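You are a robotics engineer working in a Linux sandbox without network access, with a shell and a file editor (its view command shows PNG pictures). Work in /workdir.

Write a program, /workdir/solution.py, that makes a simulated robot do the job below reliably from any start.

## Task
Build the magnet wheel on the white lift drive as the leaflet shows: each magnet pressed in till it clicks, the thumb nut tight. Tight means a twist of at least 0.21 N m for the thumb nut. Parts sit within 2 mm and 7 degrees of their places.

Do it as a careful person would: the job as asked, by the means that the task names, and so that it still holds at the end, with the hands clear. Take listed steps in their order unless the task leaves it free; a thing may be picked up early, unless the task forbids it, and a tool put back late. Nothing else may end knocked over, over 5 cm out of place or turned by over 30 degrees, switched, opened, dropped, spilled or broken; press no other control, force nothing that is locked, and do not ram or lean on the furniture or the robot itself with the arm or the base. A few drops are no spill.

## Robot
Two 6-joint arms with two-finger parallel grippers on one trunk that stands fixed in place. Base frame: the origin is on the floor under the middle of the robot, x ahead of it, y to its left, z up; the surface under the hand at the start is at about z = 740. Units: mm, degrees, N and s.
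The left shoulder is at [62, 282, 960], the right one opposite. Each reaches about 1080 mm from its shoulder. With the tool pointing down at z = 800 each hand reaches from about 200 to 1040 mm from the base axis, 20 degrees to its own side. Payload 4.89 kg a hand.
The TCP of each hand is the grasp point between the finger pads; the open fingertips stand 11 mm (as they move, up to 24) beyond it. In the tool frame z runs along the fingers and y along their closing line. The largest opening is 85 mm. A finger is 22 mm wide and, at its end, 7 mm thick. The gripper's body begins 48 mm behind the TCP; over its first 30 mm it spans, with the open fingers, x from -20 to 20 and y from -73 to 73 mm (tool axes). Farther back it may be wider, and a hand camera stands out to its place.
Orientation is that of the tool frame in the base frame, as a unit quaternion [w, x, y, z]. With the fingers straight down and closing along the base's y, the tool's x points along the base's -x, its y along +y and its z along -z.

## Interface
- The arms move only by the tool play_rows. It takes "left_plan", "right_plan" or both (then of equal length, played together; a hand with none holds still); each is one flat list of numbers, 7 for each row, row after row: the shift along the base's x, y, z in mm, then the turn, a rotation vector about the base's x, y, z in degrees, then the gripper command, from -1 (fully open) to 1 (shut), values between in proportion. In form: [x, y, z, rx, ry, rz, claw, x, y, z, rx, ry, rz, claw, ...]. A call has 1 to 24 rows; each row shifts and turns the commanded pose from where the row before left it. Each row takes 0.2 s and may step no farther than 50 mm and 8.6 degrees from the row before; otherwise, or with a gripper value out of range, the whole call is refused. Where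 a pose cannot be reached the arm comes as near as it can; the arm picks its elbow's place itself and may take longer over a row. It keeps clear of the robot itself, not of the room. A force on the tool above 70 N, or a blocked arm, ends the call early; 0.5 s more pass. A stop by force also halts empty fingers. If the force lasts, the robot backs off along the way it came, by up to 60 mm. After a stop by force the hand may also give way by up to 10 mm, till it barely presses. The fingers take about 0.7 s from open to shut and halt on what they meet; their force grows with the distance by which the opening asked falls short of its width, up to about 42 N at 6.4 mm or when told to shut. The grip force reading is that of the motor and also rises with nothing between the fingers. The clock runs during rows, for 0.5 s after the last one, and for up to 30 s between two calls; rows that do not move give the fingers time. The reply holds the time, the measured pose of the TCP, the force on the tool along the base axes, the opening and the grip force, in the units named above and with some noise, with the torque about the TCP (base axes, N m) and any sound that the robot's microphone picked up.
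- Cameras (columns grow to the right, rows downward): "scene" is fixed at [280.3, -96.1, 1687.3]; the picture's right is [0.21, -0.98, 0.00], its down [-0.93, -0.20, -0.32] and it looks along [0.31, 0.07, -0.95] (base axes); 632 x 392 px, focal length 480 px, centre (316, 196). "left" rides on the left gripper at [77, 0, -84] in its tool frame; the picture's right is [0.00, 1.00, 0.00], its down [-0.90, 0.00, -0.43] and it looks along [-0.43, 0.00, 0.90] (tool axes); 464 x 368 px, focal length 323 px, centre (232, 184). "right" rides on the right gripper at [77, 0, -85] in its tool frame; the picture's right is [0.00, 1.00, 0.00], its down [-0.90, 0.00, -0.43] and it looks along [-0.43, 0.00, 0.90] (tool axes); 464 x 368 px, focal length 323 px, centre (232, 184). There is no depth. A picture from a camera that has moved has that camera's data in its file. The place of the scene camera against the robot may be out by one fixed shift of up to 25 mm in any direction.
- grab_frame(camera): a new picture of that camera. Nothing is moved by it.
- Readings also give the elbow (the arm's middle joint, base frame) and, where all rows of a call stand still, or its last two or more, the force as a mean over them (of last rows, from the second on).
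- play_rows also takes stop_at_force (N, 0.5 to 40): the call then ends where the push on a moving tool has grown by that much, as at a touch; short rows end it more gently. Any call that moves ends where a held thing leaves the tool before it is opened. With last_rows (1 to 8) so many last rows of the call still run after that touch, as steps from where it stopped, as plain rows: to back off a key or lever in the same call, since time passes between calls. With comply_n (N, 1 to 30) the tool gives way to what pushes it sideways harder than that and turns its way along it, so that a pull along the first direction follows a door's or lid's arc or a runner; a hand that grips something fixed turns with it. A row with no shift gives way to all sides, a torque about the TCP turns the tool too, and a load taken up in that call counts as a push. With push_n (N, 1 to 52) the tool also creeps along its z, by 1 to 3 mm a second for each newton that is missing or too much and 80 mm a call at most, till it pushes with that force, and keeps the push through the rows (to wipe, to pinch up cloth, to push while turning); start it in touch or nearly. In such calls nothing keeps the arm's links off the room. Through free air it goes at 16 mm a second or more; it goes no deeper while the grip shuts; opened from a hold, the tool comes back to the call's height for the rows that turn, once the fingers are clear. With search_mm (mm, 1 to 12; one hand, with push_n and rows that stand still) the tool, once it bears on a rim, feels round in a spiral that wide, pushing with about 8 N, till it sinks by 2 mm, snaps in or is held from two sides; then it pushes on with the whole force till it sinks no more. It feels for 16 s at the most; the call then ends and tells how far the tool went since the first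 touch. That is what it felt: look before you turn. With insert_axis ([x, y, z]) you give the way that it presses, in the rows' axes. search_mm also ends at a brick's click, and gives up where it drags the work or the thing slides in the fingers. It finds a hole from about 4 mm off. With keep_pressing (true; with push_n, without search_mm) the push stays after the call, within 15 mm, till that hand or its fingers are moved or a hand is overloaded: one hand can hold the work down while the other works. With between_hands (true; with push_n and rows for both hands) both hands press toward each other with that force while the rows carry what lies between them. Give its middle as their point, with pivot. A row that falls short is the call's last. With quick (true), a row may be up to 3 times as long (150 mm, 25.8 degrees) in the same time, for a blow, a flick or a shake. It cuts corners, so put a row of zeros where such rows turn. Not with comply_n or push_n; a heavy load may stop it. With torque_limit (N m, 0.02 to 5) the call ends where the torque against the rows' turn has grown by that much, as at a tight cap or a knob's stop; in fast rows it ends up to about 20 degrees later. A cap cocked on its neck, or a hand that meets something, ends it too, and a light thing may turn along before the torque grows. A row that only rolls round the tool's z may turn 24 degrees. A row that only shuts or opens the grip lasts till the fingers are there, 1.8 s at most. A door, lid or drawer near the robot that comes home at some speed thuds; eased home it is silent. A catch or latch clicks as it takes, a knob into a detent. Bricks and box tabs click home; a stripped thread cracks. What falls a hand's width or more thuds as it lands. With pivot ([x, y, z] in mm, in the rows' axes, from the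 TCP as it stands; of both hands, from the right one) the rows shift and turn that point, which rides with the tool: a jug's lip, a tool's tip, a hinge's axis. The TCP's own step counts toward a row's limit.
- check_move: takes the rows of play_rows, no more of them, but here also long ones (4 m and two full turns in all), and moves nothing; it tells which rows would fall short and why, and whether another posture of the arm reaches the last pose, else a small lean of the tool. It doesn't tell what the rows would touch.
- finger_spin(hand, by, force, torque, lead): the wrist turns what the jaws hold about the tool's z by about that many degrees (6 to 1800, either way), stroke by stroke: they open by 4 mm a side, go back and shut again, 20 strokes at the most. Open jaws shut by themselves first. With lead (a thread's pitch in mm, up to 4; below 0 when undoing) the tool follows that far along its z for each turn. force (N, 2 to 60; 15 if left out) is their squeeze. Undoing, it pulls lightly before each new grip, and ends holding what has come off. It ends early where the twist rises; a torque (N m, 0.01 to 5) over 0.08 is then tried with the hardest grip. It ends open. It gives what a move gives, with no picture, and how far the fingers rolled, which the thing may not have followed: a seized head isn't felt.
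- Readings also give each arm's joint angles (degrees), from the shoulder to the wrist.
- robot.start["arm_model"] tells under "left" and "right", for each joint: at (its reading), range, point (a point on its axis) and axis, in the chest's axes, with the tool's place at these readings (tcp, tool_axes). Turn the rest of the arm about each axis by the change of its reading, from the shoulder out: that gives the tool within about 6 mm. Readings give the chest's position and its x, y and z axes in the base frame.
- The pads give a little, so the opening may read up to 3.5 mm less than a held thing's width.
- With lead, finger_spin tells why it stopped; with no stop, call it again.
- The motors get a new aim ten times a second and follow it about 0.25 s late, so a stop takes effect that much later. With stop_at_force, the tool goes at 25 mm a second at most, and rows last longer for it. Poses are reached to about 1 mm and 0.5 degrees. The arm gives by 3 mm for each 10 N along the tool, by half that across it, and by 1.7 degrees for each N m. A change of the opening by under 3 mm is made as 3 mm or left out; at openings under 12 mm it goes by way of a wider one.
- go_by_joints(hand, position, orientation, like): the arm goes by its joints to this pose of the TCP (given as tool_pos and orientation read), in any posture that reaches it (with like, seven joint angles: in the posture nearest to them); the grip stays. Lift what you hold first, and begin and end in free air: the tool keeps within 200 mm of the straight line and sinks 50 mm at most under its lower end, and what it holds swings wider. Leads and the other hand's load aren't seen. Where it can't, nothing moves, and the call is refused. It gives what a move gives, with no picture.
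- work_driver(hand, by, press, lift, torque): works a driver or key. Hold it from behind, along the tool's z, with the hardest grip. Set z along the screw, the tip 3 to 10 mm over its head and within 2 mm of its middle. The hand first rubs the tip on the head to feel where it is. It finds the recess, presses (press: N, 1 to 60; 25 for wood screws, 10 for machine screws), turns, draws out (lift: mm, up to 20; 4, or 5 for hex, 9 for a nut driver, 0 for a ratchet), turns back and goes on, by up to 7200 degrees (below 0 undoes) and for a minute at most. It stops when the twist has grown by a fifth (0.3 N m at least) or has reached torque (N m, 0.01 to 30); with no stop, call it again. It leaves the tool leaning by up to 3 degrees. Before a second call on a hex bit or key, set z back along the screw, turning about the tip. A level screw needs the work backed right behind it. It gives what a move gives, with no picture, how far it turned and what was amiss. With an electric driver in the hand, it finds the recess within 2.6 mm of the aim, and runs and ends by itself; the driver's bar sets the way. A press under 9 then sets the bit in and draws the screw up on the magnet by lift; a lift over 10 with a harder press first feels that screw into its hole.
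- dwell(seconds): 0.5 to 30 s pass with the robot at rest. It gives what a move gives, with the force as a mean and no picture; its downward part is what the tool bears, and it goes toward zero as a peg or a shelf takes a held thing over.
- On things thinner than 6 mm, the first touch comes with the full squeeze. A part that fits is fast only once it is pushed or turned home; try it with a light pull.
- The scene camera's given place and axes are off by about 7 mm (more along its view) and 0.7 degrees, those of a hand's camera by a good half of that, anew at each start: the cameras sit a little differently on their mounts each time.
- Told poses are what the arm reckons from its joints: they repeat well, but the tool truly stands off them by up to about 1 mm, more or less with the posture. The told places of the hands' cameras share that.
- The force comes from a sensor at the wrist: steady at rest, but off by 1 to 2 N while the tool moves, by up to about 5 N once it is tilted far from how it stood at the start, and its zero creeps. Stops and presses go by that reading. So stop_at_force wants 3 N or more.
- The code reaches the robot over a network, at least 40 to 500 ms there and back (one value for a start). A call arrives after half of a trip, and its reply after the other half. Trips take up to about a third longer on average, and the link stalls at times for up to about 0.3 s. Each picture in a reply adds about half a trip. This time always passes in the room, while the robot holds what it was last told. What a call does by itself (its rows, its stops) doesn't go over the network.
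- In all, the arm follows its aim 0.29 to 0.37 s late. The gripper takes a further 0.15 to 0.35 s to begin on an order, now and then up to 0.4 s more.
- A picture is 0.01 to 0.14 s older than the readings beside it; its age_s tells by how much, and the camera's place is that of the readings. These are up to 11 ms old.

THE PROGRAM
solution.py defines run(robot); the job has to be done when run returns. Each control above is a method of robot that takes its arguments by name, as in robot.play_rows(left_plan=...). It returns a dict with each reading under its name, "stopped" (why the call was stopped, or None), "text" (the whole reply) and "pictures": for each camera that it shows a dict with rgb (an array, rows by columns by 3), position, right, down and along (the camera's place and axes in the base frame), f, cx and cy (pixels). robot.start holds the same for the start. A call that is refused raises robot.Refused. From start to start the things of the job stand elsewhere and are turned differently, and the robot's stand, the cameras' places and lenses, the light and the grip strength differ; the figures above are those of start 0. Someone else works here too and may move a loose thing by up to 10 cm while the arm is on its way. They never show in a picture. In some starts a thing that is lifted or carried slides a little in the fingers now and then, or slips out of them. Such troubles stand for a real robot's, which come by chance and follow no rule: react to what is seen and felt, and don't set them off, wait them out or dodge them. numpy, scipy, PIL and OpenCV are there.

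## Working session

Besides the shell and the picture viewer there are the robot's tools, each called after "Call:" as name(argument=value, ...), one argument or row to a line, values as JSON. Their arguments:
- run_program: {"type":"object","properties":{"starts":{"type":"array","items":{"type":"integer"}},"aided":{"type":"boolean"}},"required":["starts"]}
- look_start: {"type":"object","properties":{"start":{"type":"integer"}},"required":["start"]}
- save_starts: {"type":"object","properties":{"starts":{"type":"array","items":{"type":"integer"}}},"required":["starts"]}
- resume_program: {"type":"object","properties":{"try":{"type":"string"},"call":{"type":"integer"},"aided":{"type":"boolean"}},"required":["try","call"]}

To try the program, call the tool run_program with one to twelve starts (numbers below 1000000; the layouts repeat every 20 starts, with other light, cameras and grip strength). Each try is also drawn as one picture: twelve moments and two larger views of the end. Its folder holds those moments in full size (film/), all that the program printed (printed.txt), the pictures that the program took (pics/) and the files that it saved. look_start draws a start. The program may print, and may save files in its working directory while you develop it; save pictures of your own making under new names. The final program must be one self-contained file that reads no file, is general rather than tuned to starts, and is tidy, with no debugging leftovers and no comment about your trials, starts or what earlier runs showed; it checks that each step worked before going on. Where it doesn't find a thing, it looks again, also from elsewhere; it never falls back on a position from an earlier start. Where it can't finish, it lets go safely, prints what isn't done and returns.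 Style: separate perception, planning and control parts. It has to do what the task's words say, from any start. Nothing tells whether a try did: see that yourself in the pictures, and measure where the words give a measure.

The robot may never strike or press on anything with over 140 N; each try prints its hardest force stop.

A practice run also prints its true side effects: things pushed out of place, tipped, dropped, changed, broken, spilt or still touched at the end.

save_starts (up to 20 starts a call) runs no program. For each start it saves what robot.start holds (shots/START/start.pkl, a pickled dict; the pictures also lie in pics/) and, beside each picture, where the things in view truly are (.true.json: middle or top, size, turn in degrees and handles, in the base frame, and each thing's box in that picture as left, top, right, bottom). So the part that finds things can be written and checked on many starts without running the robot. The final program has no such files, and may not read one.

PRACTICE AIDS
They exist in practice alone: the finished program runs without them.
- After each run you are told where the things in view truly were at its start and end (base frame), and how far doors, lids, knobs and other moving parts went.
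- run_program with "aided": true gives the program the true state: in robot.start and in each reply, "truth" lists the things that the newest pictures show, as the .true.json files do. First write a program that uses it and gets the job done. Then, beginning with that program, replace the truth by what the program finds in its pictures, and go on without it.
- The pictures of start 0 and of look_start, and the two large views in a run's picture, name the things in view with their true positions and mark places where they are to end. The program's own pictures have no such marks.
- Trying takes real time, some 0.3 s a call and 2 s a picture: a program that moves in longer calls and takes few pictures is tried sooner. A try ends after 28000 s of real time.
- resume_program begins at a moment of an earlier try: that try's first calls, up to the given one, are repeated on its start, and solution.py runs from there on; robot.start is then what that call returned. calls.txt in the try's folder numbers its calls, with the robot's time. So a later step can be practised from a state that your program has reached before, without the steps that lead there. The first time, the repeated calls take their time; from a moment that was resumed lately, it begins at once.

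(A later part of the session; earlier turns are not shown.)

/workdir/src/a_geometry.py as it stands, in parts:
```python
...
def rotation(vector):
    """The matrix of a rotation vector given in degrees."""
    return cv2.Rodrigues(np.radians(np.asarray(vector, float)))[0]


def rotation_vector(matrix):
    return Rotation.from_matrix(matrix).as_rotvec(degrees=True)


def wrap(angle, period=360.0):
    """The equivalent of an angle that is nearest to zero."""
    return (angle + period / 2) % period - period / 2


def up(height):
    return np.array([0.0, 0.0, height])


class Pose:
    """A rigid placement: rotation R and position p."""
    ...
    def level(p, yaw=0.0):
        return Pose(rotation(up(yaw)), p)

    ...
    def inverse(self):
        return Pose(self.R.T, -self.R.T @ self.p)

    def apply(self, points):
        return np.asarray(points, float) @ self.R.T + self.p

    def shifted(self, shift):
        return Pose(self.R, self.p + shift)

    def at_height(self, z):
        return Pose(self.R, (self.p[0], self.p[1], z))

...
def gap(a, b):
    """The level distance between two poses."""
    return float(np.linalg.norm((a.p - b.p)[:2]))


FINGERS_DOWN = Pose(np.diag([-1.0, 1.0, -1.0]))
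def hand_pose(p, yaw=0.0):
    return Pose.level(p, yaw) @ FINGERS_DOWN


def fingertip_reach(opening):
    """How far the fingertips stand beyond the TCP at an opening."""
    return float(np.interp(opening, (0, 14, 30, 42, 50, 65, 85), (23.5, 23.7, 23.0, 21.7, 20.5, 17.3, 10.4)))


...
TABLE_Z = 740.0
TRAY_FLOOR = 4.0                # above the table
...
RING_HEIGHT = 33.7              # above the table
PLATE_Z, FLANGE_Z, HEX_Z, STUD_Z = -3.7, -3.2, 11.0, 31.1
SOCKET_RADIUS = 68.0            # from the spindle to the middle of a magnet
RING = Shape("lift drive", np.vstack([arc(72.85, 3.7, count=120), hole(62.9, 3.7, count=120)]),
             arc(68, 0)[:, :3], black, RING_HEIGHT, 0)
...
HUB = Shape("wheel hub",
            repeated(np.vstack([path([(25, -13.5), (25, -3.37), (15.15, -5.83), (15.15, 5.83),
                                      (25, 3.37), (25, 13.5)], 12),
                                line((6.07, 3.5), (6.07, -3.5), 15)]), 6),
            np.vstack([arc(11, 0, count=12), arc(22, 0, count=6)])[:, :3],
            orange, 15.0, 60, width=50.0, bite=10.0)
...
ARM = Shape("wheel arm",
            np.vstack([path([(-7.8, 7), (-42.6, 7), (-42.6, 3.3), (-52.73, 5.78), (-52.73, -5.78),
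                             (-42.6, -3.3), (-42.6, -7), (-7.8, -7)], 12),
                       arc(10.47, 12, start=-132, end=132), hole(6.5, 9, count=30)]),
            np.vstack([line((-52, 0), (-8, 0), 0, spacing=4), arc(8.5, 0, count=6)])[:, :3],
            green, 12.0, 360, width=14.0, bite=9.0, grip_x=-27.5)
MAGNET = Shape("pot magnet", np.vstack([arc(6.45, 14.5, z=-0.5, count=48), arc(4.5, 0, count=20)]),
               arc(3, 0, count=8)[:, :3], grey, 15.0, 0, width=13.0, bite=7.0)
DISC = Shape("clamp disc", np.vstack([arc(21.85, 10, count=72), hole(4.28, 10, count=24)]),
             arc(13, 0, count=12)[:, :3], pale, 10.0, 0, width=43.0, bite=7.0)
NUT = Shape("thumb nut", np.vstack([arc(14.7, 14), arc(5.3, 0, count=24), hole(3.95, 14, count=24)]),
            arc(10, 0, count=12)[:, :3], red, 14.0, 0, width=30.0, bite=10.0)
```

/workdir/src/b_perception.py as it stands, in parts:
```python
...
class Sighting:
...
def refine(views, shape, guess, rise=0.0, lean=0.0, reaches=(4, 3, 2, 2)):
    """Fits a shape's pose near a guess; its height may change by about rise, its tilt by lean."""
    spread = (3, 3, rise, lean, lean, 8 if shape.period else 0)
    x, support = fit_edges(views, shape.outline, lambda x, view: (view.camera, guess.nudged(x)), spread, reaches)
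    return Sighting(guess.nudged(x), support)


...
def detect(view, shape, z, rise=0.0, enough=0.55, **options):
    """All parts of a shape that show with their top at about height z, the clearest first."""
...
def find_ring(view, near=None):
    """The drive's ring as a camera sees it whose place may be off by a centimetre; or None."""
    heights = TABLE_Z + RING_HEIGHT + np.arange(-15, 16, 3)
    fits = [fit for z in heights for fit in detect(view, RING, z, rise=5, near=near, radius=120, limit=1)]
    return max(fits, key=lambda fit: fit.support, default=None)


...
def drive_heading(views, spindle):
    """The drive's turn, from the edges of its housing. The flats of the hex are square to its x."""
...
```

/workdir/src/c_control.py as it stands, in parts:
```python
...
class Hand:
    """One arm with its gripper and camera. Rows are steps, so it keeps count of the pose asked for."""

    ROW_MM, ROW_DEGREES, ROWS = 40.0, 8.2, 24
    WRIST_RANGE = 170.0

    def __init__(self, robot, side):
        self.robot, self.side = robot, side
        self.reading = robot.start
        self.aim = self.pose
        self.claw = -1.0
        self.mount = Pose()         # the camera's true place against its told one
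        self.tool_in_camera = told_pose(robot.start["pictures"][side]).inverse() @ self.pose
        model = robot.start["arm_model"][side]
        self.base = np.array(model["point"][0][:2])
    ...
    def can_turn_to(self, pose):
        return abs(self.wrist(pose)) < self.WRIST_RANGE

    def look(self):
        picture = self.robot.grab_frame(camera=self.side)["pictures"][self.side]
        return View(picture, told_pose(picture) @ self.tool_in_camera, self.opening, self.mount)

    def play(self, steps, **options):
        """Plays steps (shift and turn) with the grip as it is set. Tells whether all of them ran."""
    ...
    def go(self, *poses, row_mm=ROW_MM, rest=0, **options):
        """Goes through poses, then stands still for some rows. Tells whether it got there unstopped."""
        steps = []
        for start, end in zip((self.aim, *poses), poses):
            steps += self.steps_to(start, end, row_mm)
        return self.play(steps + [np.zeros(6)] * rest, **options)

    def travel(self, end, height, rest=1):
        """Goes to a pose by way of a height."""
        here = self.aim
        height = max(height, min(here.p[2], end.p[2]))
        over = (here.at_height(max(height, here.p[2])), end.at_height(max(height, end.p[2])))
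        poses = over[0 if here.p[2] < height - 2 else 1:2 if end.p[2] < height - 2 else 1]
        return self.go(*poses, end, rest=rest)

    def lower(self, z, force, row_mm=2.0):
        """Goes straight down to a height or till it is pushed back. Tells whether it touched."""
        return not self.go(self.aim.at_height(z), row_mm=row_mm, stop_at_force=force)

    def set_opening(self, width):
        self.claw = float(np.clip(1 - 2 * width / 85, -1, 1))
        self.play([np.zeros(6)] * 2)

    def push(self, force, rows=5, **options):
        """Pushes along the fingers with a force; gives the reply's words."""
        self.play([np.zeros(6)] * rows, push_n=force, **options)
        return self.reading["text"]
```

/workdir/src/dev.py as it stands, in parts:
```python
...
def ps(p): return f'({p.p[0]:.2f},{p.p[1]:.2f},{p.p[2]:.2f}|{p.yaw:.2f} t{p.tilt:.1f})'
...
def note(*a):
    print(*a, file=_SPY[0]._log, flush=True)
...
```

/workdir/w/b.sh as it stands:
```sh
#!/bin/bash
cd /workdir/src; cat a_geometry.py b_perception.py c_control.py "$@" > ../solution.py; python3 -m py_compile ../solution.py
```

```bash
cd /workdir/src; python3 - <<'E'
s=open('c_control.py').read()
s=s.replace('''    def set_opening(self, width):
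        self.claw = float(np.clip(1 - 2 * width / 85, -1, 1))
        self.play([np.zeros(6)] * 2)

    def push(self, force, rows=5, **options):
        """Pushes along the fingers with a force; gives the reply's words."""
        self.play([np.zeros(6)] * rows, push_n=force, **options)
        return self.reading["text"]
''','''    def line_up(self, goal):
        """Goes to a pose and corrects the level miss, as far as the motors' 1 mm steps allow."""
        self.go(goal.shifted(up(3)), goal, rest=1)
        for _ in range(3):
            miss = (goal.p - self.pose.p) * (1, 1, 0)
            if np.abs(miss).max() < 0.6:
                break
            self.go(self.aim.shifted(np.sign(miss) * (np.abs(miss) >= 0.6) * np.maximum(np.abs(miss), 0.9)), rest=1)

    def ask_opening(self, width):
        """Sets the opening that the next rows will ask for."""
        self.claw = float(np.clip(1 - 2 * width / 85, -1, 1))

    def set_opening(self, width):
        self.ask_opening(width)
        self.play([np.zeros(6)] * 2)

    def push(self, force, rows=5, **options):
        """Pushes along the fingers with a force; gives the reply's words."""
        if self.play([np.zeros(6)] * rows, push_n=force, **options):
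            self.aim = self.pose.shifted(up(-self.GIVE * self.force[2]))
        else:
            self.aim = self.pose
        return self.reading["text"]
''').replace('''    WRIST_RANGE = 170.0
''','''    WRIST_RANGE = 170.0
    GIVE = 0.3                      # mm for each N along the fingers
''')
open('c_control.py','w').write(s.rstrip()+'\n\n\n')
E
cat > d_planning.py <<'E'
# ======================================================================================
# Planning
# ======================================================================================

class Setback(Exception):
    """A try went wrong in a way that another try may mend."""


class Stuck(Exception):
    """The job can't be carried on."""


PARTS = (HUB, ARM, MAGNET, DISC, NUT)
HUB_TOP = FLANGE_Z + HUB.height
CARRY = 80.0                    # the TCP's height over the ring on its way
PECKS = ((0, 0), (0.7, 0), (0, 0.8), (0, -0.8), (-0.7, 0), (0.8, 0.9), (0.8, -0.9))


def look_pose(hand, target, distance, yaw=0.0):
    """The hand's pose at which its camera looks at a point from a distance."""
    pose = hand_pose(target, yaw)
    return pose.shifted(-pose.R @ hand.tool_in_camera.inverse().apply(up(distance)))


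def grasp_pose(shape, part, turn):
    """The hand's pose that holds a part, turned against it by an angle."""
    point = part.apply((shape.grip_x, 0, fingertip_reach(shape.width) - shape.bite))
    return hand_pose(point, part.yaw + turn)


class Builder:
    def __init__(self, robot):
        self.robot = robot
        self.left, self.right = Hand(robot, "left"), Hand(robot, "right")
        self.hand = None
        self.calibrated = set()
        self.drive = None
        self.hub = None             # in the drive's frame
        self.loose = {shape: [] for shape in PARTS}

    @property
    def table(self):
        return self.drive.p[2] - RING_HEIGHT

    @property
    def carry(self):
        return self.drive.p[2] + CARRY

    # ---- the hands

    def park(self, hand):
        side = 1 if hand is self.left else -1
        hand.travel(hand_pose((520, 370 * side, TABLE_Z + 220)), TABLE_Z + 140, rest=0)

    def use(self, hand):
        if hand is not self.hand:
            if self.hand:
                self.park(self.hand)
            self.hand = hand
        if self.drive and hand not in self.calibrated:
            self.calibrate()

    def look_at(self, target, distance, yaw=0.0):
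        self.hand.travel(look_pose(self.hand, target, distance, yaw), TABLE_Z + 120, rest=2)
        return self.hand.look()

    # ---- the drive

    def find_drive(self):
        for x, y in ((640, 0), (540, 0), (640, 200), (640, -200), (480, 200), (480, -200)):
            self.use(self.left if y >= 0 else self.right)
            ring = find_ring(self.look_at((x, y, TABLE_Z), 330))
            if ring:
                self.drive = ring.pose.at_height(TABLE_Z + RING_HEIGHT)
                return
        raise Stuck("the lift drive isn't to be seen")

    def calibrate(self):
        hand = self.hand
        ring = find_ring(self.look_at(self.drive.p, 200), self.drive.p)
        spindle = ring.pose.at_height(self.drive.p[2])
        hand.ask_opening(0)
        over = hand_pose(spindle.p + (-38, 0, fingertip_reach(0) + 6))
        hand.travel(over, self.carry)
        hand.lower(over.p[2] - 20, 4, row_mm=1)
        spindle = spindle.at_height(hand.pose.p[2] - fingertip_reach(0) - PLATE_Z)
        hand.go(hand.aim.at_height(self.carry))
        hand.ask_opening(85)
        views = []
        for yaw, distance, aside in ((0, 200, (0, 45, 0)), (100, 150, (0, 0, 0)), (0, 140, (0, -25, 0)),
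                                     (-100, 150, (0, 0, 0)), (-50, 210, (-40, 0, 0))):
            hand.go(look_pose(hand, spindle.p + aside, distance, yaw), rest=2)
            views.append(hand.look())
        rings = [find_ring(view, spindle.p).pose for view in views]
        hand.mount, fit = calibrate(views, rings, spindle.p[2])
        for view in views:
            view.camera = view.told @ hand.mount
        heading = drive_heading(views, fit.pose)
        self.drive = heading.pose
        note('CAL', hand.side, hand.mount.p, rotation_vector(hand.mount.R), fit.support, ps(self.drive), heading.support) #DEV
        self.calibrated.add(hand)

    def track_drive(self, view):
        fit = refine([view], RING, self.drive, rise=1, reaches=(6, 4, 3, 2))
        note('  ring', ps(self.drive.inverse() @ fit.pose), round(fit.support, 2)) #DEV
        if fit.support < 0.6:
            ring = find_ring(view, self.drive.p)
            if not ring:
                raise Setback("the drive isn't where it was")
            fit = Sighting(Pose.level(ring.pose.p, self.drive.yaw), ring.support)
        self.drive = fit.pose

    def track_hub(self, view):
        self.track_drive(view)
        fit = refine([view], HUB, self.drive @ self.hub)
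        note('  hub', ps(self.drive.inverse() @ fit.pose), round(fit.support, 2)) #DEV
        self.hub = self.drive.inverse() @ fit.pose
        return fit

    # ---- loose parts

    def survey(self, x, y, yaw=0.0):
        self.use(self.left if y > self.drive.p[1] else self.right)
        self.hand.ask_opening(85)
        view = self.look_at((x, y, self.table), 300, yaw)
        for shape in PARTS:
            for fit in detect(view, shape, self.table + TRAY_FLOOR + shape.height, rise=2, enough=0.6):
                note('  survey', shape.name, ps(fit.pose), round(fit.support, 2)) #DEV
                if gap(fit.pose, self.drive) > 85 and all(gap(fit.pose, known.pose) > 10 for known in self.loose[shape]):
                    self.loose[shape].append(fit)
            self.loose[shape].sort(key=lambda fit: -fit.support)

    def find(self, shape):
        side = 1 if shape is ARM else -1
        for x, y, yaw in ((630, 240, 0), (560, 300, 30), (700, 200, -30), (600, 0, 0), (630, -240, 0)):
            if self.loose[shape]:
                break
            self.survey(x, y * side, yaw)
        if not self.loose[shape]:
            raise Stuck(f"no {shape.name} is to be found")
        return self.loose[shape].pop(0).pose

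    def grip_turn(self, shape, part, seat):
        hand = self.hand
        if shape is ARM:
            return next(turn for turn in (0, 180) if all(hand.can_turn_to(grasp_pose(ARM, pose, turn)) for pose in (part, seat)))
        if shape is HUB:
            return min(range(-150, 180, 60), key=lambda turn: abs(wrap(part.yaw + turn)))
        return -part.yaw

    def fetch(self, shape, seat):
        part = self.find(shape)
        self.use(self.left if part.p[1] > self.drive.p[1] else self.right)
        hand = self.hand
        hand.ask_opening(shape.width + 14)
        z = self.table + TRAY_FLOOR + shape.height
        for _ in range(3):
            turn = self.grip_turn(shape, part, seat)
            hand.travel(grasp_pose(shape, part, turn).shifted(up(40)), self.carry)
            view = hand.look()
            fits = detect(view, shape, z, rise=0.5, near=part.p, radius=15, enough=0.65)
            note('  found', shape.name, [(ps(f.pose), round(f.support, 2)) for f in fits], 'for', ps(part)) #DEV
            if not fits:
                self.loose[shape].clear()
                raise Setback(f"the {shape.name} isn't where it was")
            before, part = part, fits[0].pose
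            if gap(before, part) < 6 and abs(wrap(before.yaw - part.yaw, shape.period or 1)) < 10:
                break
        grasp = grasp_pose(shape, part, self.grip_turn(shape, part, seat))
        hand.go(grasp.shifted(up(shape.bite + 6)))
        if hand.lower(grasp.p[2], 6, row_mm=4):
            hand.go(hand.aim.shifted(up(30)))
            raise Setback(f"the fingers met something beside the {shape.name}")
        hand.set_opening(0)
        grip = hand.pose.inverse() @ part
        if not -3.5 < hand.opening - shape.width < 2.0:
            hand.set_opening(shape.width + 14)
            hand.go(hand.aim.shifted(up(30)))
            raise Setback(f"the fingers missed the {shape.name}")
        self.origin = hand.pose
        return grip

    def check_grip(self, view, shape, grip):
        if self.hand.opening < shape.width - 4:
            raise Setback(f"the {shape.name} slipped out of the fingers")
        fit = refine([view], shape, view.tool @ grip, rise=0.3)
        free = refine([view], shape, fit.pose, rise=3, lean=4)
        d = lambda f: (view.tool @ grip).inverse() @ f.pose #DEV
        note('  held', ps(d(fit)), round(fit.support, 2), 'free', d(free).p, rotation_vector(d(free).R), round(free.support, 2)) #DEV
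        if fit.support < 0.6:
            self.hand.travel(self.origin.shifted(up(10)), self.carry)
            self.hand.lower(self.origin.p[2] - 3, 4)
            self.hand.set_opening(shape.width + 14)
            self.hand.go(self.hand.aim.shifted(up(30)))
            raise Setback(f"the {shape.name} slid in the fingers")
        return view.tool.inverse() @ fit.pose

    # ---- setting parts in

    def set_in(self, shape, grip, seat, locate, entry, hover, force, lead=(0, 0, 0)):
        hand = self.hand
        for _ in range(3):
            hand.travel((seat @ grip.inverse()).shifted(up(entry + hover)), self.carry)
            view = hand.look()
            held = self.check_grip(view, shape, grip)
            before, seat = seat, locate(view)
            if gap(before, seat) < 5:
                break
        E = lambda: (seat @ Pose(p=lead)).inverse() @ hand.pose @ held @ Pose(p=lead) #DEV
        for peck in PECKS:
            goal = seat @ Pose(p=(*peck, 0)) @ held.inverse()
            hand.line_up(goal.shifted(up(entry + 2.5)))
            e = E() #DEV
            touched = hand.lower(goal.p[2] - 1.5, force, row_mm=1)
            short = hand.pose.p[2] - goal.p[2]
            note('  PECK', shape.name, peck, ps(e), '->', ps(E()), touched, hand.force) #DEV
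            if short < entry - 2.5 or shape is NUT:
                return seat, held
        hand.push(10, 3, search_mm=2)
        note('  SEARCH', ps(E())) #DEV
        return seat, held

    def let_go(self, shape, rise=35):
        self.hand.set_opening(shape.width + 9)
        self.hand.go(self.hand.aim.shifted(up(rise)), rest=1)

    def fit_hub(self):
        grip = self.fetch(HUB, None)
        yaw = min(self.drive.yaw + np.arange(0, 360, 60), key=lambda yaw: abs(wrap((Pose.level((0, 0, 0), yaw) @ grip.inverse()).yaw)))
        place = Pose.level(up(HUB_TOP), yaw - self.drive.yaw)

        def locate(view):
            self.track_drive(view)
            return self.drive @ place

        self.set_in(HUB, grip, self.drive @ place, locate, entry=14.2, hover=32, force=8)
        self.let_go(HUB, 45)
        self.hub = Pose.level(up(HUB_TOP))
        self.track_hub(self.hand.look())

    def slot(self, index):
        return self.drive @ self.hub @ Pose.level((0, 0, 0), 60 * index) @ Pose(p=(SOCKET_RADIUS, 0, 0))

    def fit_arm(self, index):
        grip = self.fetch(ARM, self.slot(index))

        def locate(view):
            self.track_hub(view)
            return self.slot(index) @ Pose(p=(0.4, 0, 0))

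        seat, held = self.set_in(ARM, grip, self.slot(index), locate, entry=12, hover=16, force=5, lead=(-48, 0, -12))
        if (self.hand.pose @ held).p[2] - seat.p[2] > 0.7:
            self.hand.push(12)
            note('  pushed', ps(seat.inverse() @ self.hand.pose @ held)) #DEV
        self.let_go(ARM)
        view = self.hand.look()
        self.track_hub(view)
        fit = refine([view], ARM, self.slot(index), rise=2, lean=3)
        note('  ARM IN', ps(self.slot(index).inverse() @ fit.pose), round(fit.support, 2)) #DEV

    def fit_magnet(self, index):
        grip = self.fetch(MAGNET, None)
        grip = Pose(grip.R @ rotation(up(-(FINGERS_DOWN @ grip).yaw)), grip.p)
        hand = self.hand
        turn = 0 if hand.can_turn_to(self.slot(index) @ FINGERS_DOWN) else 180
        place = Pose.level(up(6), turn)

        def locate(view):
            self.track_hub(view)
            fit = refine([view], ARM, self.slot(index))
            note('  arm', ps(self.slot(index).inverse() @ fit.pose), round(fit.support, 2)) #DEV
            return fit.pose @ place

        seat, held = self.set_in(MAGNET, grip, self.slot(index) @ place, locate, entry=9, hover=30, force=4)
        if index < 3:
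            for force in (6, 10, 14, 18, 22, 26, 30):
                text = hand.push(force)
                note('  hold push', force, ps(seat.inverse() @ hand.pose @ held), hand.force) #DEV
                if 'click' in text:
                    break
        self.let_go(MAGNET, 20)
        hand.look()
        hand.set_opening(0)
        hand.lower(seat.p[2] + 20, 4, row_mm=1)
        top = lambda: hand.pose.p[2] - 23.5 - seat.p[2] + 6
        note('  top', top()) #DEV
        for force in (6, 10, 14, 18, 22, 26, 30, 36):
            text = hand.push(force)
            note('  tip push', force, top(), hand.force) #DEV
            if 'click' in text:
                break
        hand.ask_opening(30)
        hand.go(hand.aim.shifted(up(40)), rest=2)
        hand.look()

    def fit_disc(self):
        grip = self.fetch(DISC, None)

        def locate(view):
            self.track_drive(view)
            return Pose.level(self.drive.p + up(HUB_TOP + DISC.height))

        self.set_in(DISC, grip, Pose.level(self.drive.p + up(HUB_TOP + DISC.height)), locate, entry=19.3, hover=14, force=5)
        self.let_go(DISC, 45)
        self.hand.look()

    def fit_nut(self):
        grip = self.fetch(NUT, None)
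        hand = self.hand

        def locate(view):
            self.track_drive(view)
            return Pose.level(self.drive.p + up(HUB_TOP + DISC.height + NUT.height))

        seat, held = self.set_in(NUT, grip, Pose.level(self.drive.p + up(35.8)), locate, entry=9.3, hover=14, force=4)
        hand.look()
        for k in range(4):
            hand.reading = self.robot.finger_spin(hand=hand.side, by=1080, force=15, torque=0.3, lead=1.25)
            hand.aim = hand.pose
            view = hand.look()
            f = refine([view], NUT, seat.at_height((hand.pose @ held).p[2]), 1, 1)
            note('spin', ps(seat.inverse() @ hand.pose @ held), 'seen', ps(seat.inverse() @ f.pose), f.support)
        hand.ask_opening(45)
        hand.go(hand.aim.shifted(up(50)))

    def attempt(self, step, *arguments):
        for _ in range(5):
            note('STEP', step.__name__, arguments) #DEV
            try:
                return step(*arguments)
            except Setback as setback:
                print(f"{setback}; trying again")
                note('SETBACK', setback) #DEV
        raise Stuck("too many setbacks")

    def build(self):
        self.find_drive()
        self.use(self.left)
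        self.attempt(self.fit_hub)
        for index in range(6):
            self.attempt(self.fit_arm, index)
        for index in range(6):
            self.attempt(self.fit_magnet, index)
        self.attempt(self.fit_disc)
        self.attempt(self.fit_nut)
        self.park(self.hand)


def run(robot):
    try:
        Builder(robot).build()
    except Stuck as reason:
        print(reason)
        note('STUCK', reason) #DEV
E
../w/b.sh d_planning.py dev.py
```

```text
(no output)
```

Call:
run_program(
  starts=[0],
)

```text
start 0: the program ran to its end; ended at 466 s after 249 calls; force stops 0; side effects: none; picture: runs/011_start0/film.png
truly, at the start (base frame, mm): lift drive middle [576.0, 21.0, 772.0], turned 98.0 degrees; wheel hub middle [664.0, -174.0, 751.0], turned -83.0 degrees; wheel arm middle [543.0, 312.0, 750.0], turned -86.0 degrees; wheel arm middle [543.0, 208.0, 750.0], turned 84.0 degrees; wheel arm middle [605.0, 312.0, 750.0], turned -96.0 degrees; wheel arm middle [605.0, 208.0, 750.0], turned 95.0 degrees; wheel arm middle [667.0, 312.0, 750.0], turned -82.0 degrees; wheel arm middle [667.0, 208.0, 750.0], turned 88.0 degrees; clamp disc middle [655.0, -250.0, 749.0], turned -97.0 degrees; pot magnet middle [548.0, -180.0, 751.0], turned 83.0 degrees; pot magnet middle [542.0, -230.0, 751.0], turned 83.0 degrees; pot magnet middle [536.0, -279.0, 751.0], turned 83.0 degrees; pot magnet middle [594.0, -186.0, 751.0], turned 83.0 degrees; pot magnet middle [588.0, -235.0, 751.0], turned 83.0 degrees; pot magnet middle [582.0, -285.0, 751.0], turned 83.0 degrees; thumb nut middle [646.0, -317.0, 751.0], turned 83.0 degrees
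truly, at the end (base frame, mm): lift drive middle [576.0, 21.0, 772.0], turned 98.0 degrees; wheel hub middle [570.0, 20.0, 778.0], turned -83.0 degrees; wheel arm middle [608.0, 49.0, 780.0], turned 38.0 degrees; wheel arm middle [527.0, 38.0, 780.0], turned 159.0 degrees; wheel arm middle [614.0, 2.0, 780.0], turned -23.0 degrees; wheel arm middle [565.0, 67.0, 780.0], turned 96.0 degrees; wheel arm middle [576.0, -27.0, 780.0], turned -83.0 degrees; wheel arm middle [534.0, -9.0, 780.0], turned -140.0 degrees; clamp disc middle [655.0, -250.0, 749.0], turned -97.0 degrees; pot magnet middle [548.0, -180.0, 751.0], turned 83.0 degrees; pot magnet middle [517.0, -21.0, 790.0], turned 112.0 degrees; pot magnet middle [563.0, 88.0, 787.0], turned 178.0 degrees; pot magnet middle [374.0, 94.0, 747.0], turned -61.0 degrees; pot magnet middle [543.0, -89.0, 747.0], turned 152.0 degrees; pot magnet middle [507.0, 46.0, 787.0], turned -120.0 degrees; thumb nut middle [646.0, -318.0, 751.0], turned 83.0 degrees
the drive isn't where it was; trying again
the drive isn't where it was; trying again
the drive isn't where it was; trying again
the pot magnet isn't where it was; trying again
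the pot magnet isn't where it was; trying again
too many setbacks
```

```bash
cd /workdir; grep -v "^#" runs/011*/log.txt | cut -c1-220; cat runs/011*/printed.txt | tail
```

```text
CAL left [ 2.11  0.28 -8.72] [-0.01 -0.09 -0.4 ] 0.9689018464528668 (569.50,19.39,773.30|97.24 t0.0) 0.7433414043583535
STEP fit_hub ()
CAL right [ 1.25  1.78 -5.32] [ 0.66  0.13 -0.07] 0.9478346456692913 (570.01,18.80,773.70|97.22 t0.0) 0.7871287128712872
  survey wheel hub (663.31,-176.12,758.59|36.57 t0.0) 1.0
  survey pot magnet (534.73,-280.35,759.00|-0.00 t0.0) 0.91
  survey pot magnet (579.98,-286.19,759.56|-0.00 t0.0) 0.86
  survey pot magnet (541.34,-230.58,758.74|-0.00 t0.0) 0.77
  survey pot magnet (593.04,-187.26,759.42|-0.00 t0.0) 0.73
  survey pot magnet (586.53,-236.77,759.43|-0.00 t0.0) 0.68
  survey pot magnet (650.79,-251.37,758.51|-0.00 t0.0) 0.61
  survey clamp disc (652.96,-251.35,754.28|-0.00 t0.0) 1.0
  survey thumb nut (644.56,-318.76,757.88|-0.00 t0.0) 0.68
  found wheel hub [('(663.64,-175.87,758.78|36.55 t0.0)', 1.0)] for (663.31,-176.12,758.59|36.57 t0.0)
  held (0.09,-0.78,-0.20|-0.13 t0.0) 0.86 free [ 0.01 -0.74 -0.1 ] [ 0.19  0.38 -0.14] 0.93
  ring (0.17,0.03,-0.06|0.00 t0.0) 0.83
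  PECK wheel hub (0, 0) (0.12,0.09,16.74|0.11 t0.3) -> (0.29,-0.19,0.34|0.11 t0.2) False [-1.2 -0.1  4.6]
  ring (-0.30,-0.36,-0.08|0.00 t0.0) 0.97
  hub (0.17,-0.18,11.80|0.22 t0.0) 0.97
STEP fit_arm (0,)
  survey wheel arm (602.79,228.03,754.94|95.01 t0.0) 1.0
  survey wheel arm (544.59,228.26,755.75|83.92 t0.0) 1.0
  survey wheel arm (667.31,228.02,755.25|87.78 t0.0) 1.0
  survey wheel arm (669.89,290.39,754.73|-82.19 t0.0) 0.99
  survey wheel arm (602.55,290.44,755.09|-96.17 t0.0) 0.99
  survey wheel arm (544.05,290.27,755.71|-85.96 t0.0) 0.99
  found wheel arm [('(602.64,228.26,755.24|94.82 t0.0)', 0.98)] for (602.79,228.03,754.94|95.01 t0.0)
  held (0.03,-0.31,-0.02|-0.16 t0.0) 0.99 free [ 0.94 -0.35 -0.91] [-0.36 -0.87 -0.16] 0.96
  ring (0.91,0.94,-0.21|0.00 t0.0) 0.95
  hub (0.24,0.04,11.80|0.20 t0.0) 0.94
  PECK wheel arm (0, 0) (0.31,0.13,14.90|-0.17 t0.1) -> (0.42,-0.44,0.04|-0.01 t0.1) False [ 0.3 -0.7  4.5]
  ring (-0.19,-0.03,-0.16|0.00 t0.0) 0.95
  hub (0.25,-0.06,11.80|1.79 t0.0) 0.97
  ARM IN (0.37,-1.11,-0.01|-1.25 t1.6) 0.92
STEP fit_arm (1,)
  found wheel arm [('(544.56,228.07,755.78|83.86 t0.0)', 1.0)] for (544.59,228.26,755.75|83.92 t0.0)
  held (1.42,-0.25,-0.15|-0.47 t0.0) 0.9 free [ 0.84 -0.19 -1.45] [ 0.12  0.78 -0.39] 0.93
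  ring (0.27,-0.22,0.28|0.00 t0.0) 0.81
  hub (0.33,0.03,11.80|0.91 t0.0) 0.41
  PECK wheel arm (0, 0) (0.41,-0.25,14.49|0.15 t0.1) -> (0.46,-0.24,0.05|0.15 t0.1) False [-0.7  0.5  5.9]
  ring (-0.12,0.17,-0.06|0.00 t0.0) 0.8
  hub (0.02,-0.08,11.80|-0.46 t0.0) 0.87
  ARM IN (0.57,1.39,0.08|1.92 t1.9) 0.97
STEP fit_arm (2,)
  found wheel arm [('(666.93,228.64,754.94|87.86 t0.0)', 1.0)] for (667.31,228.02,755.25|87.78 t0.0)
  held (0.48,-0.84,0.15|-0.34 t0.0) 0.81 free [ 0.41 -0.83  0.31] [ 0.14 -0.87 -0.34] 0.84
  ring (-0.16,-0.06,-0.27|0.00 t0.0) 0.79
  hub (0.28,0.08,11.80|-0.37 t0.0) 0.96
  PECK wheel arm (0, 0) (0.01,-0.51,14.51|0.08 t0.2) -> (0.05,-0.03,-0.33|0.08 t0.1) False [0.5 0.6 4.1]
  ring (0.09,0.08,0.40|0.00 t0.0) 0.76
  hub (-0.20,0.11,11.80|0.17 t0.0) 0.96
  ARM IN (0.32,-0.44,0.64|-0.50 t1.8) 0.88
STEP fit_arm (3,)
  found wheel arm [('(669.09,290.68,755.58|-82.19 t0.0)', 0.99)] for (669.89,290.39,754.73|-82.19 t0.0)
  held (-1.41,-1.03,-0.10|-0.09 t0.0) 0.91 free [-0.34 -1.13 -1.22] [-0.92 -0.94 -0.18] 0.94
  ring (-0.22,-0.09,-0.26|0.00 t0.0) 0.81
  hub (-0.23,0.18,11.80|0.09 t0.0) 0.93
  PECK wheel arm (0, 0) (0.05,0.12,14.54|-0.07 t0.1) -> (0.40,0.48,11.54|-0.07 t0.1) True [ 0.1 -0.8  1.4]
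  PECK wheel arm (0.7, 0) (0.19,-0.40,14.64|-0.07 t0.1) -> (0.59,0.35,11.54|-0.07 t0.1) True [0.2 0.1 1.9]
  PECK wheel arm (0, 0.8) (0.23,0.70,14.64|-0.07 t0.1) -> (0.68,1.05,12.14|-0.07 t0.1) True [0.3 0.1 2.4]
  PECK wheel arm (0, -0.8) (-0.17,-0.86,14.04|-0.07 t0.1) -> (0.05,-0.69,12.24|-0.07 t0.1) True [0.6 0.2 1.7]
  PECK wheel arm (-0.7, 0) (-0.94,0.25,14.04|-0.07 t0.1) -> (-0.55,0.09,11.44|-0.07 t0.1) True [0.4 0.2 1.1]
  PECK wheel arm (0.8, 0.9) (1.19,1.08,14.34|-0.07 t0.1) -> (1.22,1.38,12.04|-0.07 t0.1) True [ 0.9 -0.4  1.5]
  PECK wheel arm (0.8, -0.9) (0.62,-0.71,13.91|0.42 t0.0) -> (0.89,-0.94,12.21|0.42 t0.0) True [ 0.8 -0.1  2.1]
  SEARCH (-1.15,-0.07,0.17|-0.80 t0.1)
  ring (0.05,-0.11,-0.00|0.00 t0.0) 0.81
  hub (-0.03,0.17,11.80|-1.07 t0.0) 0.96
  ARM IN (0.42,0.45,0.34|0.38 t1.9) 0.87
STEP fit_arm (4,)
  found wheel arm [('(602.02,290.38,755.73|-96.19 t0.0)', 0.99)] for (602.55,290.44,755.09|-96.17 t0.0)
  held (-1.92,-1.04,0.02|-0.41 t0.0) 0.91 free [-1.25 -1.05 -0.56] [ 0.6  -0.91 -0.38] 0.89
  ring (0.25,-0.06,-0.03|0.00 t0.0) 0.73
  hub (-0.03,0.10,11.80|-1.06 t0.0) 0.92
  PECK wheel arm (0, 0) (0.39,0.29,14.46|-0.02 t0.1) -> (0.76,0.45,11.76|-0.02 t0.1) True [0.2 0.  2.6]
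  PECK wheel arm (0.7, 0) (0.52,0.24,14.46|-0.02 t0.1) -> (0.84,0.27,11.96|-0.02 t0.1) True [0.8 0.4 1.4]
  PECK wheel arm (0, 0.8) (0.17,1.29,14.46|-0.02 t0.1) -> (-0.34,1.30,0.42|-0.02 t0.4) True [0.4 0.1 1.8]
  ring (0.19,-0.13,0.24|0.00 t0.0) 0.73
  hub (0.01,-0.29,11.80|0.31 t0.0) 0.98
  ARM IN (0.22,-0.83,0.15|-1.19 t2.0) 0.91
STEP fit_arm (5,)
  found wheel arm [('(543.74,290.23,755.78|-86.13 t0.0)', 1.0)] for (544.05,290.27,755.71|-85.96 t0.0)
  held (-1.54,-0.64,-0.12|-0.11 t0.0) 0.9 free [-0.99 -0.68 -0.77] [-0.88 -0.06 -0.13] 0.91
  ring (-0.22,0.44,-0.19|0.00 t0.0) 0.65
  hub (0.06,-0.40,11.80|0.39 t0.0) 0.93
  PECK wheel arm (0, 0) (-0.65,0.07,14.82|-0.05 t0.2) -> (-0.40,0.30,0.16|0.06 t0.3) False [0.3 0.2 3. ]
  ring (0.19,-0.05,0.04|0.00 t0.0) 0.66
  hub (0.08,-0.31,11.80|0.64 t0.0) 0.96
  ARM IN (-0.15,-0.01,-0.10|0.11 t0.1) 0.97
STEP fit_magnet (0,)
  found pot magnet [('(535.09,-280.48,758.73|-0.00 t0.0)', 0.86)] for (534.73,-280.35,759.00|-0.00 t0.0)
  held (0.91,-0.94,-0.13|-0.00 t0.0) 0.83 free [ 2.57 -0.89 -2.35] [ 0.9   0.54 -0.  ] 0.94
  ring (-0.82,-0.31,0.59|0.00 t0.0) 0.8
  hub (0.27,-0.41,11.80|0.52 t0.0) 0.99
  arm (-0.22,-1.21,0.00|-1.05 t0.0) 0.91
  PECK pot magnet (0, 0) (-0.32,-0.08,11.30|0.11 t0.1) -> (-0.30,0.12,8.70|0.11 t0.1) True [-0.3  0.2  0.8]
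  PECK pot magnet (0.7, 0) (0.71,0.10,11.70|0.11 t0.1) -> (0.92,0.18,8.80|0.11 t0.1) True [-0.4  0.6  0.5]
  PECK pot magnet (0, 0.8) (-0.01,0.89,11.60|0.11 t0.1) -> (0.17,0.67,8.80|0.11 t0.1) True [-0.3  0.3  0.5]
  PECK pot magnet (0, -0.8) (-0.13,-1.01,11.20|0.11 t0.1) -> (-0.03,-1.02,8.40|0.11 t0.1) True [-0.5  0.4 -0.3]
  PECK pot magnet (-0.7, 0) (-0.74,-0.23,11.30|0.11 t0.1) -> (-0.45,-0.27,8.80|0.11 t0.1) True [-0.2  0.5  0.3]
  PECK pot magnet (0.8, 0.9) (1.20,1.24,11.79|-0.21 t0.4) -> (1.06,0.95,8.59|-0.21 t0.4) True [-0.5  0.3  0.4]
  PECK pot magnet (0.8, -0.9) (0.36,-0.78,11.39|-0.21 t0.4) -> (0.45,-0.79,2.79|-0.21 t0.4) True [-0.3  0.1  0.8]
  hold push 6 (0.55,-1.02,2.70|-0.21 t0.3) [-0.9 -0.4  4.6]
  hold push 10 (0.74,-1.15,2.70|-0.21 t0.3) [-1.9 -0.9  8.9]
  hold push 14 (0.83,-1.21,2.70|-0.37 t0.4) [-0.5 -1.  12.4]
  hold push 18 (0.92,-1.32,2.60|-0.37 t0.4) [-1.4 -1.9 16.8]
  hold push 22 (1.26,-1.45,2.80|-0.37 t0.3) [-1.9 -2.5 21. ]
  hold push 26 (1.38,-1.67,1.20|-0.21 t0.2) [-3.3 -1.  24.8]
  hold push 30 (1.36,-1.64,1.10|-0.21 t0.2) [-4.2 -2.  29.3]
  top 6.595370364153382
  tip push 6 6.595370364153382 [-1.8 -1.   5.7]
  tip push 10 6.495370364153473 [-2.6  0.4  9.5]
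  tip push 14 6.495370364153473 [-3.  -2.  14.3]
  tip push 18 6.39537036415345 [-4.2 -0.8 18.2]
  tip push 22 6.195370364153405 [-2.8 -0.8 21.2]
  tip push 26 2.995370364153473 [-4.1 -1.5 26.5]
  tip push 30 0.495370364153473 [-4.9 -2.1 28.7]
  tip push 36 0.3953703641534503 [-5.8 -3.4 35.4]
STEP fit_magnet (1,)
  found pot magnet [('(580.62,-286.35,759.37|-0.00 t0.0)', 0.88)] for (579.98,-286.19,759.56|-0.00 t0.0)
  held (0.44,-0.71,-0.10|-0.00 t0.0) 0.92 free [ 1.16 -0.71 -1.07] [-0.89  0.5   0.  ] 0.92
  ring (-0.37,-0.06,0.07|0.00 t0.0) 0.82
  hub (0.33,0.02,11.80|-1.68 t0.0) 1.0
  arm (-0.15,0.74,0.00|0.90 t0.0) 0.98
  PECK pot magnet (0, 0) (-0.40,-0.50,11.30|-0.10 t0.2) -> (-0.12,-0.37,3.60|0.02 t0.2) True [-0.6  0.2  0.6]
  hold push 6 (-0.17,-0.57,3.49|-0.10 t0.1) [-1.3 -0.3  6.6]
  hold push 10 (-0.28,-0.84,3.39|-0.10 t0.1) [-2.4 -1.   9.3]
  hold push 14 (-0.29,-0.99,3.30|0.02 t0.2) [-3.3 -2.2 15.6]
  hold push 18 (-0.35,-0.94,3.30|0.02 t0.3) [-2.2  0.2 17.1]
  hold push 22 (-0.69,-1.01,3.10|0.02 t0.5) [-3.1 -0.5 21.5]
  hold push 26 (-0.97,-1.13,0.90|0.02 t0.5) [-4.2 -1.8 25.8]
  hold push 30 (-1.02,-1.26,0.90|0.02 t0.5) [-5.  -2.  28.6]
  top 6.727422267736529
  tip push 6 6.727422267736529 [-0.9 -0.7  4.4]
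  tip push 10 6.627422267736506 [-2.9  0.4 11. ]
  tip push 14 6.627422267736506 [-2.9 -1.9 13.3]
  tip push 18 6.627422267736506 [-4.3 -0.1 17.5]
  tip push 22 6.527422267736483 [-3.  -0.4 21.4]
  tip push 26 3.427422267736574 [-2.5 -0.7 23.2]
  tip push 30 0.5274222677364833 [-4.3 -2.  28.8]
  tip push 36 0.4274222677365742 [-6.2 -3.5 37.8]
STEP fit_magnet (2,)
  found pot magnet [('(541.09,-231.34,759.30|-0.00 t0.0)', 0.88)] for (541.34,-230.58,758.74|-0.00 t0.0)
  held (0.63,-0.22,-0.02|0.00 t0.0) 0.88 free [ 2.73 -0.29 -2.32] [ 0.65  3.45 -0.  ] 0.87
  ring (0.15,-0.19,0.15|0.00 t0.0) 0.56
SETBACK the drive isn't where it was
STEP fit_magnet (2,)
  found pot magnet [('(593.01,-187.42,759.36|-0.00 t0.0)', 0.89)] for (593.04,-187.26,759.42|-0.00 t0.0)
  held (0.54,-0.23,-0.09|0.00 t0.0) 0.85 free [ 2.85 -0.29 -2.66] [0.27 3.91 0.  ] 0.9
  ring (0.03,-0.23,-0.12|0.00 t0.0) 0.51
SETBACK the drive isn't where it was
STEP fit_magnet (2,)
  found pot magnet [('(586.90,-237.22,759.41|-0.00 t0.0)', 0.91)] for (586.53,-236.77,759.43|-0.00 t0.0)
  held (0.44,-0.25,-0.05|-0.00 t0.0) 0.83 free [ 1.67 -0.14 -1.71] [-3.21 -0.24  0.  ] 0.81
  ring (0.13,-0.08,-0.33|0.00 t0.0) 0.52
SETBACK the drive isn't where it was
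STEP fit_magnet (2,)
  found pot magnet [] for (650.79,-251.37,758.51|-0.00 t0.0)
SETBACK the pot magnet isn't where it was
STEP fit_magnet (2,)
  survey pot magnet (650.84,-251.54,758.70|-0.00 t0.0) 0.69
  survey clamp disc (652.87,-251.64,754.61|-0.00 t0.0) 1.0
  survey thumb nut (644.37,-318.92,758.40|-0.00 t0.0) 0.68
  found pot magnet [] for (650.84,-251.54,758.70|-0.00 t0.0)
SETBACK the pot magnet isn't where it was
STUCK too many setbacks
the drive isn't where it was; trying again
the drive isn't where it was; trying again
the drive isn't where it was; trying again
the pot magnet isn't where it was; trying again
the pot magnet isn't where it was; trying again
too many setbacks
```

```bash
cd /workdir; awk '/STEP fit_magnet \(0/,/STEP fit_magnet \(2/' runs/011*/log.txt | grep -v "PECK\|n3  \|n2  " | cut -c1-260 | sed -n '1,200p' | grep -v "stop_at_force': 4} .*row [0-9] " | head -110
```

```text
STEP fit_magnet (0,)
#145 297.3 play l n11  [519.9, 369.9, 959.9] y0.3 t0.2 F[0.6, -0.1, 1.1] M[0.04, 0.09, 0.03] w22.8 g0.1 
#146 299.2 play r n6  [534.5, -279.7, 815.2] y-0.2 t0.4 F[-0.8, 0.7, 0.1] M[-0.1, -0.12, 0.02] w27.1 g0.1 
#147 grab right
  found pot magnet [('(535.09,-280.48,758.73|-0.00 t0.0)', 0.86)] for (534.73,-280.35,759.00|-0.00 t0.0)
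#148 300.2 play r n1  [535.3, -280.7, 788.5] y-0.2 t0.4 F[-0.1, 0.4, 0.1] M[-0.05, -0.03, 0.02] w27.1 g0.0 
#149 301.7 play r n4 {'stop_at_force': 6} [535.3, -280.7, 775.4] y-0.2 t0.4 F[-0.3, 0.8, 0.0] M[-0.12, -0.06, 0.02] w27.1 g0.0 
#151 307.3 play r n16  [560.2, 87.9, 846.8] y97.9 t0.5 F[-0.2, 0.4, 0.0] M[-0.04, -0.04, 0.01] w12.7 g41.6 
#152 grab right
  held (0.91,-0.94,-0.13|-0.00 t0.0) 0.83 free [ 2.57 -0.89 -2.35] [ 0.9   0.54 -0.  ] 0.94
  ring (-0.82,-0.31,0.59|0.00 t0.0) 0.8
  hub (0.27,-0.41,11.80|0.52 t0.0) 0.99
  arm (-0.22,-1.21,0.00|-1.05 t0.0) 0.91
#169 333.8 play r n13 {'stop_at_force': 4} [562.3, 86.4, 811.3] y96.5 t0.4 F[-0.3, 0.1, 0.8] M[0.0, -0.05, 0.0] w12.7 g41.8 heard: snap | stopped in row 12 (right hand): TOUCH
#170 335.4 play r n5 {'push_n': 6} [562.5, 86.5, 811.2] y96.5 t0.4 F[-0.9, -0.4, 4.6] M[-0.05, -0.05, 0.0] w12.7 g41.8 
  hold push 6 (0.55,-1.02,2.70|-0.21 t0.3) [-0.9 -0.4  4.6]
#171 337.1 play r n5 {'push_n': 10} [562.6, 86.7, 811.2] y96.5 t0.4 F[-1.9, -0.9, 8.9] M[-0.09, -0.04, -0.01] w12.7 g41.6 
  hold push 10 (0.74,-1.15,2.70|-0.21 t0.3) [-1.9 -0.9  8.9]
#172 338.8 play r n5 {'push_n': 14} [562.6, 86.8, 811.2] y96.3 t0.6 F[-0.5, -1.0, 12.4] M[-0.1, -0.05, -0.01] w12.7 g41.7 
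  hold push 14 (0.83,-1.21,2.70|-0.37 t0.4) [-0.5 -1.  12.4]
#173 340.5 play r n5 {'push_n': 18} [562.7, 86.9, 811.1] y96.3 t0.6 F[-1.4, -1.9, 16.8] M[-0.09, -0.04, -0.01] w12.7 g42.0 
  hold push 18 (0.92,-1.32,2.60|-0.37 t0.4) [-1.4 -1.9 16.8]
#174 342.2 play r n5 {'push_n': 22} [562.8, 87.2, 811.3] y96.3 t0.6 F[-1.9, -2.5, 21.0] M[-0.09, 0.04, -0.01] w12.7 g41.7 
  hold push 22 (1.26,-1.45,2.80|-0.37 t0.3) [-1.9 -2.5 21. ]
#175 343.9 play r n5 {'push_n': 26} [563.0, 87.3, 809.7] y96.5 t0.6 F[-3.3, -1.0, 24.8] M[-0.1, 0.1, 0.01] w12.7 g41.9 
  hold push 26 (1.38,-1.67,1.20|-0.21 t0.2) [-3.3 -1.  24.8]
#176 345.6 play r n5 {'push_n': 30} [563.0, 87.3, 809.6] y96.5 t0.5 F[-4.2, -2.0, 29.3] M[-0.09, 0.13, 0.01] w12.7 g41.6 
  hold push 30 (1.36,-1.64,1.10|-0.21 t0.2) [-4.2 -2.  29.3]
#179 grab right
  top 6.595370364153382
#182 353.4 play r n5 {'push_n': 6} [562.2, 87.1, 815.8] y96.4 t0.6 F[-1.8, -1.0, 5.7] M[-0.03, -0.12, -0.03] w12.7 g41.7 
  tip push 6 6.595370364153382 [-1.8 -1.   5.7]
#183 355.1 play r n5 {'push_n': 10} [562.3, 87.0, 815.7] y96.4 t0.7 F[-2.6, 0.4, 9.5] M[-0.01, -0.07, -0.04] w12.7 g41.8 
  tip push 10 6.495370364153473 [-2.6  0.4  9.5]
#184 356.8 play r n5 {'push_n': 14} [562.5, 87.2, 815.7] y96.4 t0.6 F[-3.0, -2.0, 14.3] M[-0.09, -0.02, -0.04] w12.7 g41.9 
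  tip push 14 6.495370364153473 [-3.  -2.  14.3]
#185 358.5 play r n5 {'push_n': 18} [562.7, 87.1, 815.6] y96.4 t0.7 F[-4.2, -0.8, 18.2] M[-0.06, 0.01, -0.04] w12.7 g42.5 
  tip push 18 6.39537036415345 [-4.2 -0.8 18.2]
#186 360.2 play r n5 {'push_n': 22} [562.7, 87.1, 815.4] y96.5 t0.9 F[-2.8, -0.8, 21.2] M[-0.02, 0.0, -0.01] w12.7 g41.7 
  tip push 22 6.195370364153405 [-2.8 -0.8 21.2]
#187 361.9 play r n5 {'push_n': 26} [562.9, 87.3, 812.2] y96.5 t0.9 F[-4.1, -1.5, 26.5] M[-0.08, 0.02, 0.01] w12.7 g41.6 
  tip push 26 2.995370364153473 [-4.1 -1.5 26.5]
#188 363.6 play r n5 {'push_n': 30} [563.1, 87.5, 809.7] y96.5 t0.8 F[-4.9, -2.1, 28.7] M[-0.11, 0.08, 0.03] w12.7 g41.5 
  tip push 30 0.495370364153473 [-4.9 -2.1 28.7]
#189 365.2 play r n5 {'push_n': 36} [563.2, 87.6, 809.6] y96.5 t0.8 F[-5.8, -3.4, 35.4] M[-0.12, 0.2, 0.02] w12.7 g41.7 
  tip push 36 0.3953703641534503 [-5.8 -3.4 35.4]
#191 grab right
STEP fit_magnet (1,)
#192 370.4 play r n15  [578.9, -286.7, 815.9] y0.2 t0.5 F[-0.3, 0.0, -0.2] M[-0.02, -0.06, 0.01] w27.6 g0.1 
#193 grab right
  found pot magnet [('(580.62,-286.35,759.37|-0.00 t0.0)', 0.88)] for (579.98,-286.19,759.56|-0.00 t0.0)
#194 371.4 play r n1  [579.9, -286.2, 789.0] y0.2 t0.5 F[-0.1, 0.2, -0.2] M[-0.03, -0.05, 0.02] w27.6 g0.1 
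#195 372.9 play r n4 {'stop_at_force': 6} [580.2, -286.8, 776.0] y0.2 t0.5 F[-0.3, 0.4, -0.3] M[-0.07, -0.06, 0.02] w27.6 g0.0 
#197 380.0 play r n24  [507.9, 45.6, 847.5] y157.4 t0.3 F[-0.1, 0.5, -0.4] M[-0.09, -0.05, 0.01] w12.7 g42.0 
#198 grab right
  held (0.44,-0.71,-0.10|-0.00 t0.0) 0.92 free [ 1.16 -0.71 -1.07] [-0.89  0.5   0.  ] 0.92
  ring (-0.37,-0.06,0.07|0.00 t0.0) 0.82
  hub (0.33,0.02,11.80|-1.68 t0.0) 1.0
  arm (-0.15,0.74,0.00|0.90 t0.0) 0.98
#200 384.3 play r n13 {'stop_at_force': 4} [508.7, 45.9, 812.3] y156.5 t0.3 F[-0.6, 0.2, 0.6] M[-0.02, -0.11, 0.03] w12.7 g42.1 heard: snap | stopped in row 11 (right hand): TOUCH
#201 386.0 play r n5 {'push_n': 6} [508.8, 46.1, 812.2] y156.3 t0.5 F[-1.3, -0.3, 6.6] M[-0.12, -0.02, 0.03] w12.7 g42.1 
  hold push 6 (-0.17,-0.57,3.49|-0.10 t0.1) [-1.3 -0.3  6.6]
#202 387.7 play r n5 {'push_n': 10} [509.0, 46.3, 812.1] y156.3 t0.5 F[-2.4, -1.0, 9.3] M[-0.12, -0.05, 0.02] w12.7 g42.2 
  hold push 10 (-0.28,-0.84,3.39|-0.10 t0.1) [-2.4 -1.   9.3]
#203 389.4 play r n5 {'push_n': 14} [509.1, 46.4, 812.0] y156.5 t0.3 F[-3.3, -2.2, 15.6] M[-0.09, 0.01, 0.03] w12.7 g42.0 
  hold push 14 (-0.29,-0.99,3.30|0.02 t0.2) [-3.3 -2.2 15.6]
#204 391.1 play r n5 {'push_n': 18} [509.1, 46.3, 812.0] y156.5 t0.4 F[-2.2, 0.2, 17.1] M[-0.06, -0.02, 0.01] w12.7 g41.6 
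  hold push 18 (-0.35,-0.94,3.30|0.02 t0.3) [-2.2  0.2 17.1]
#205 392.8 play r n5 {'push_n': 22} [509.4, 46.2, 811.8] y156.5 t0.5 F[-3.1, -0.5, 21.5] M[-0.05, -0.01, 0.02] w12.7 g42.0 
  hold push 22 (-0.69,-1.01,3.10|0.02 t0.5) [-3.1 -0.5 21.5]
#206 394.4 play r n5 {'push_n': 26} [509.7, 46.2, 809.6] y156.5 t0.5 F[-4.2, -1.8, 25.8] M[-0.04, 0.02, 0.03] w12.7 g42.3 
  hold push 26 (-0.97,-1.13,0.90|0.02 t0.5) [-4.2 -1.8 25.8]
#207 396.1 play r n5 {'push_n': 30} [509.8, 46.3, 809.6] y156.5 t0.5 F[-5.0, -2.0, 28.6] M[-0.11, 0.07, 0.03] w12.7 g41.9 
  hold push 30 (-1.02,-1.26,0.90|0.02 t0.5) [-5.  -2.  28.6]
#210 grab right
  top 6.727422267736529
#213 404.1 play r n5 {'push_n': 6} [509.0, 46.1, 816.0] y156.5 t0.6 F[-0.9, -0.7, 4.4] M[-0.01, -0.03, 0.0] w12.7 g41.8 
  tip push 6 6.727422267736529 [-0.9 -0.7  4.4]
#214 405.8 play r n5 {'push_n': 10} [509.1, 46.0, 815.9] y156.5 t0.4 F[-2.9, 0.4, 11.0] M[0.01, 0.01, -0.01] w12.7 g41.8 
  tip push 10 6.627422267736506 [-2.9  0.4 11. ]
#215 407.5 play r n5 {'push_n': 14} [509.2, 46.3, 815.9] y156.5 t0.6 F[-2.9, -1.9, 13.3] M[-0.06, 0.02, -0.01] w12.7 g42.2 
  tip push 14 6.627422267736506 [-2.9 -1.9 13.3]
#216 409.2 play r n5 {'push_n': 18} [509.3, 46.2, 815.9] y156.5 t0.5 F[-4.3, -0.1, 17.5] M[-0.09, 0.02, -0.01] w12.7 g41.7 
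  tip push 18 6.627422267736506 [-4.3 -0.1 17.5]
#217 410.9 play r n5 {'push_n': 22} [509.3, 46.3, 815.8] y156.5 t0.5 F[-3.0, -0.4, 21.4] M[-0.04, -0.01, 0.0] w12.7 g41.5 
  tip push 22 6.527422267736483 [-3.  -0.4 21.4]
#218 412.6 play r n5 {'push_n': 26} [509.5, 46.1, 812.7] y156.5 t0.5 F[-2.5, -0.7, 23.2] M[-0.05, 0.03, 0.01] w12.7 g41.7 
  tip push 26 3.427422267736574 [-2.5 -0.7 23.2]
#219 414.3 play r n5 {'push_n': 30} [509.7, 46.2, 809.8] y156.5 t0.4 F[-4.3, -2.0, 28.8] M[-0.02, 0.08, 0.02] w12.7 g41.8 
  tip push 30 0.5274222677364833 [-4.3 -2.  28.8]
#220 416.0 play r n5 {'push_n': 36} [509.7, 46.2, 809.7] y156.5 t0.5 F[-6.2, -3.5, 37.8] M[-0.1, 0.14, 0.01] w12.7 g41.9 
  tip push 36 0.4274222677365742 [-6.2 -3.5 37.8]
#222 grab right
STEP fit_magnet (2,)
```

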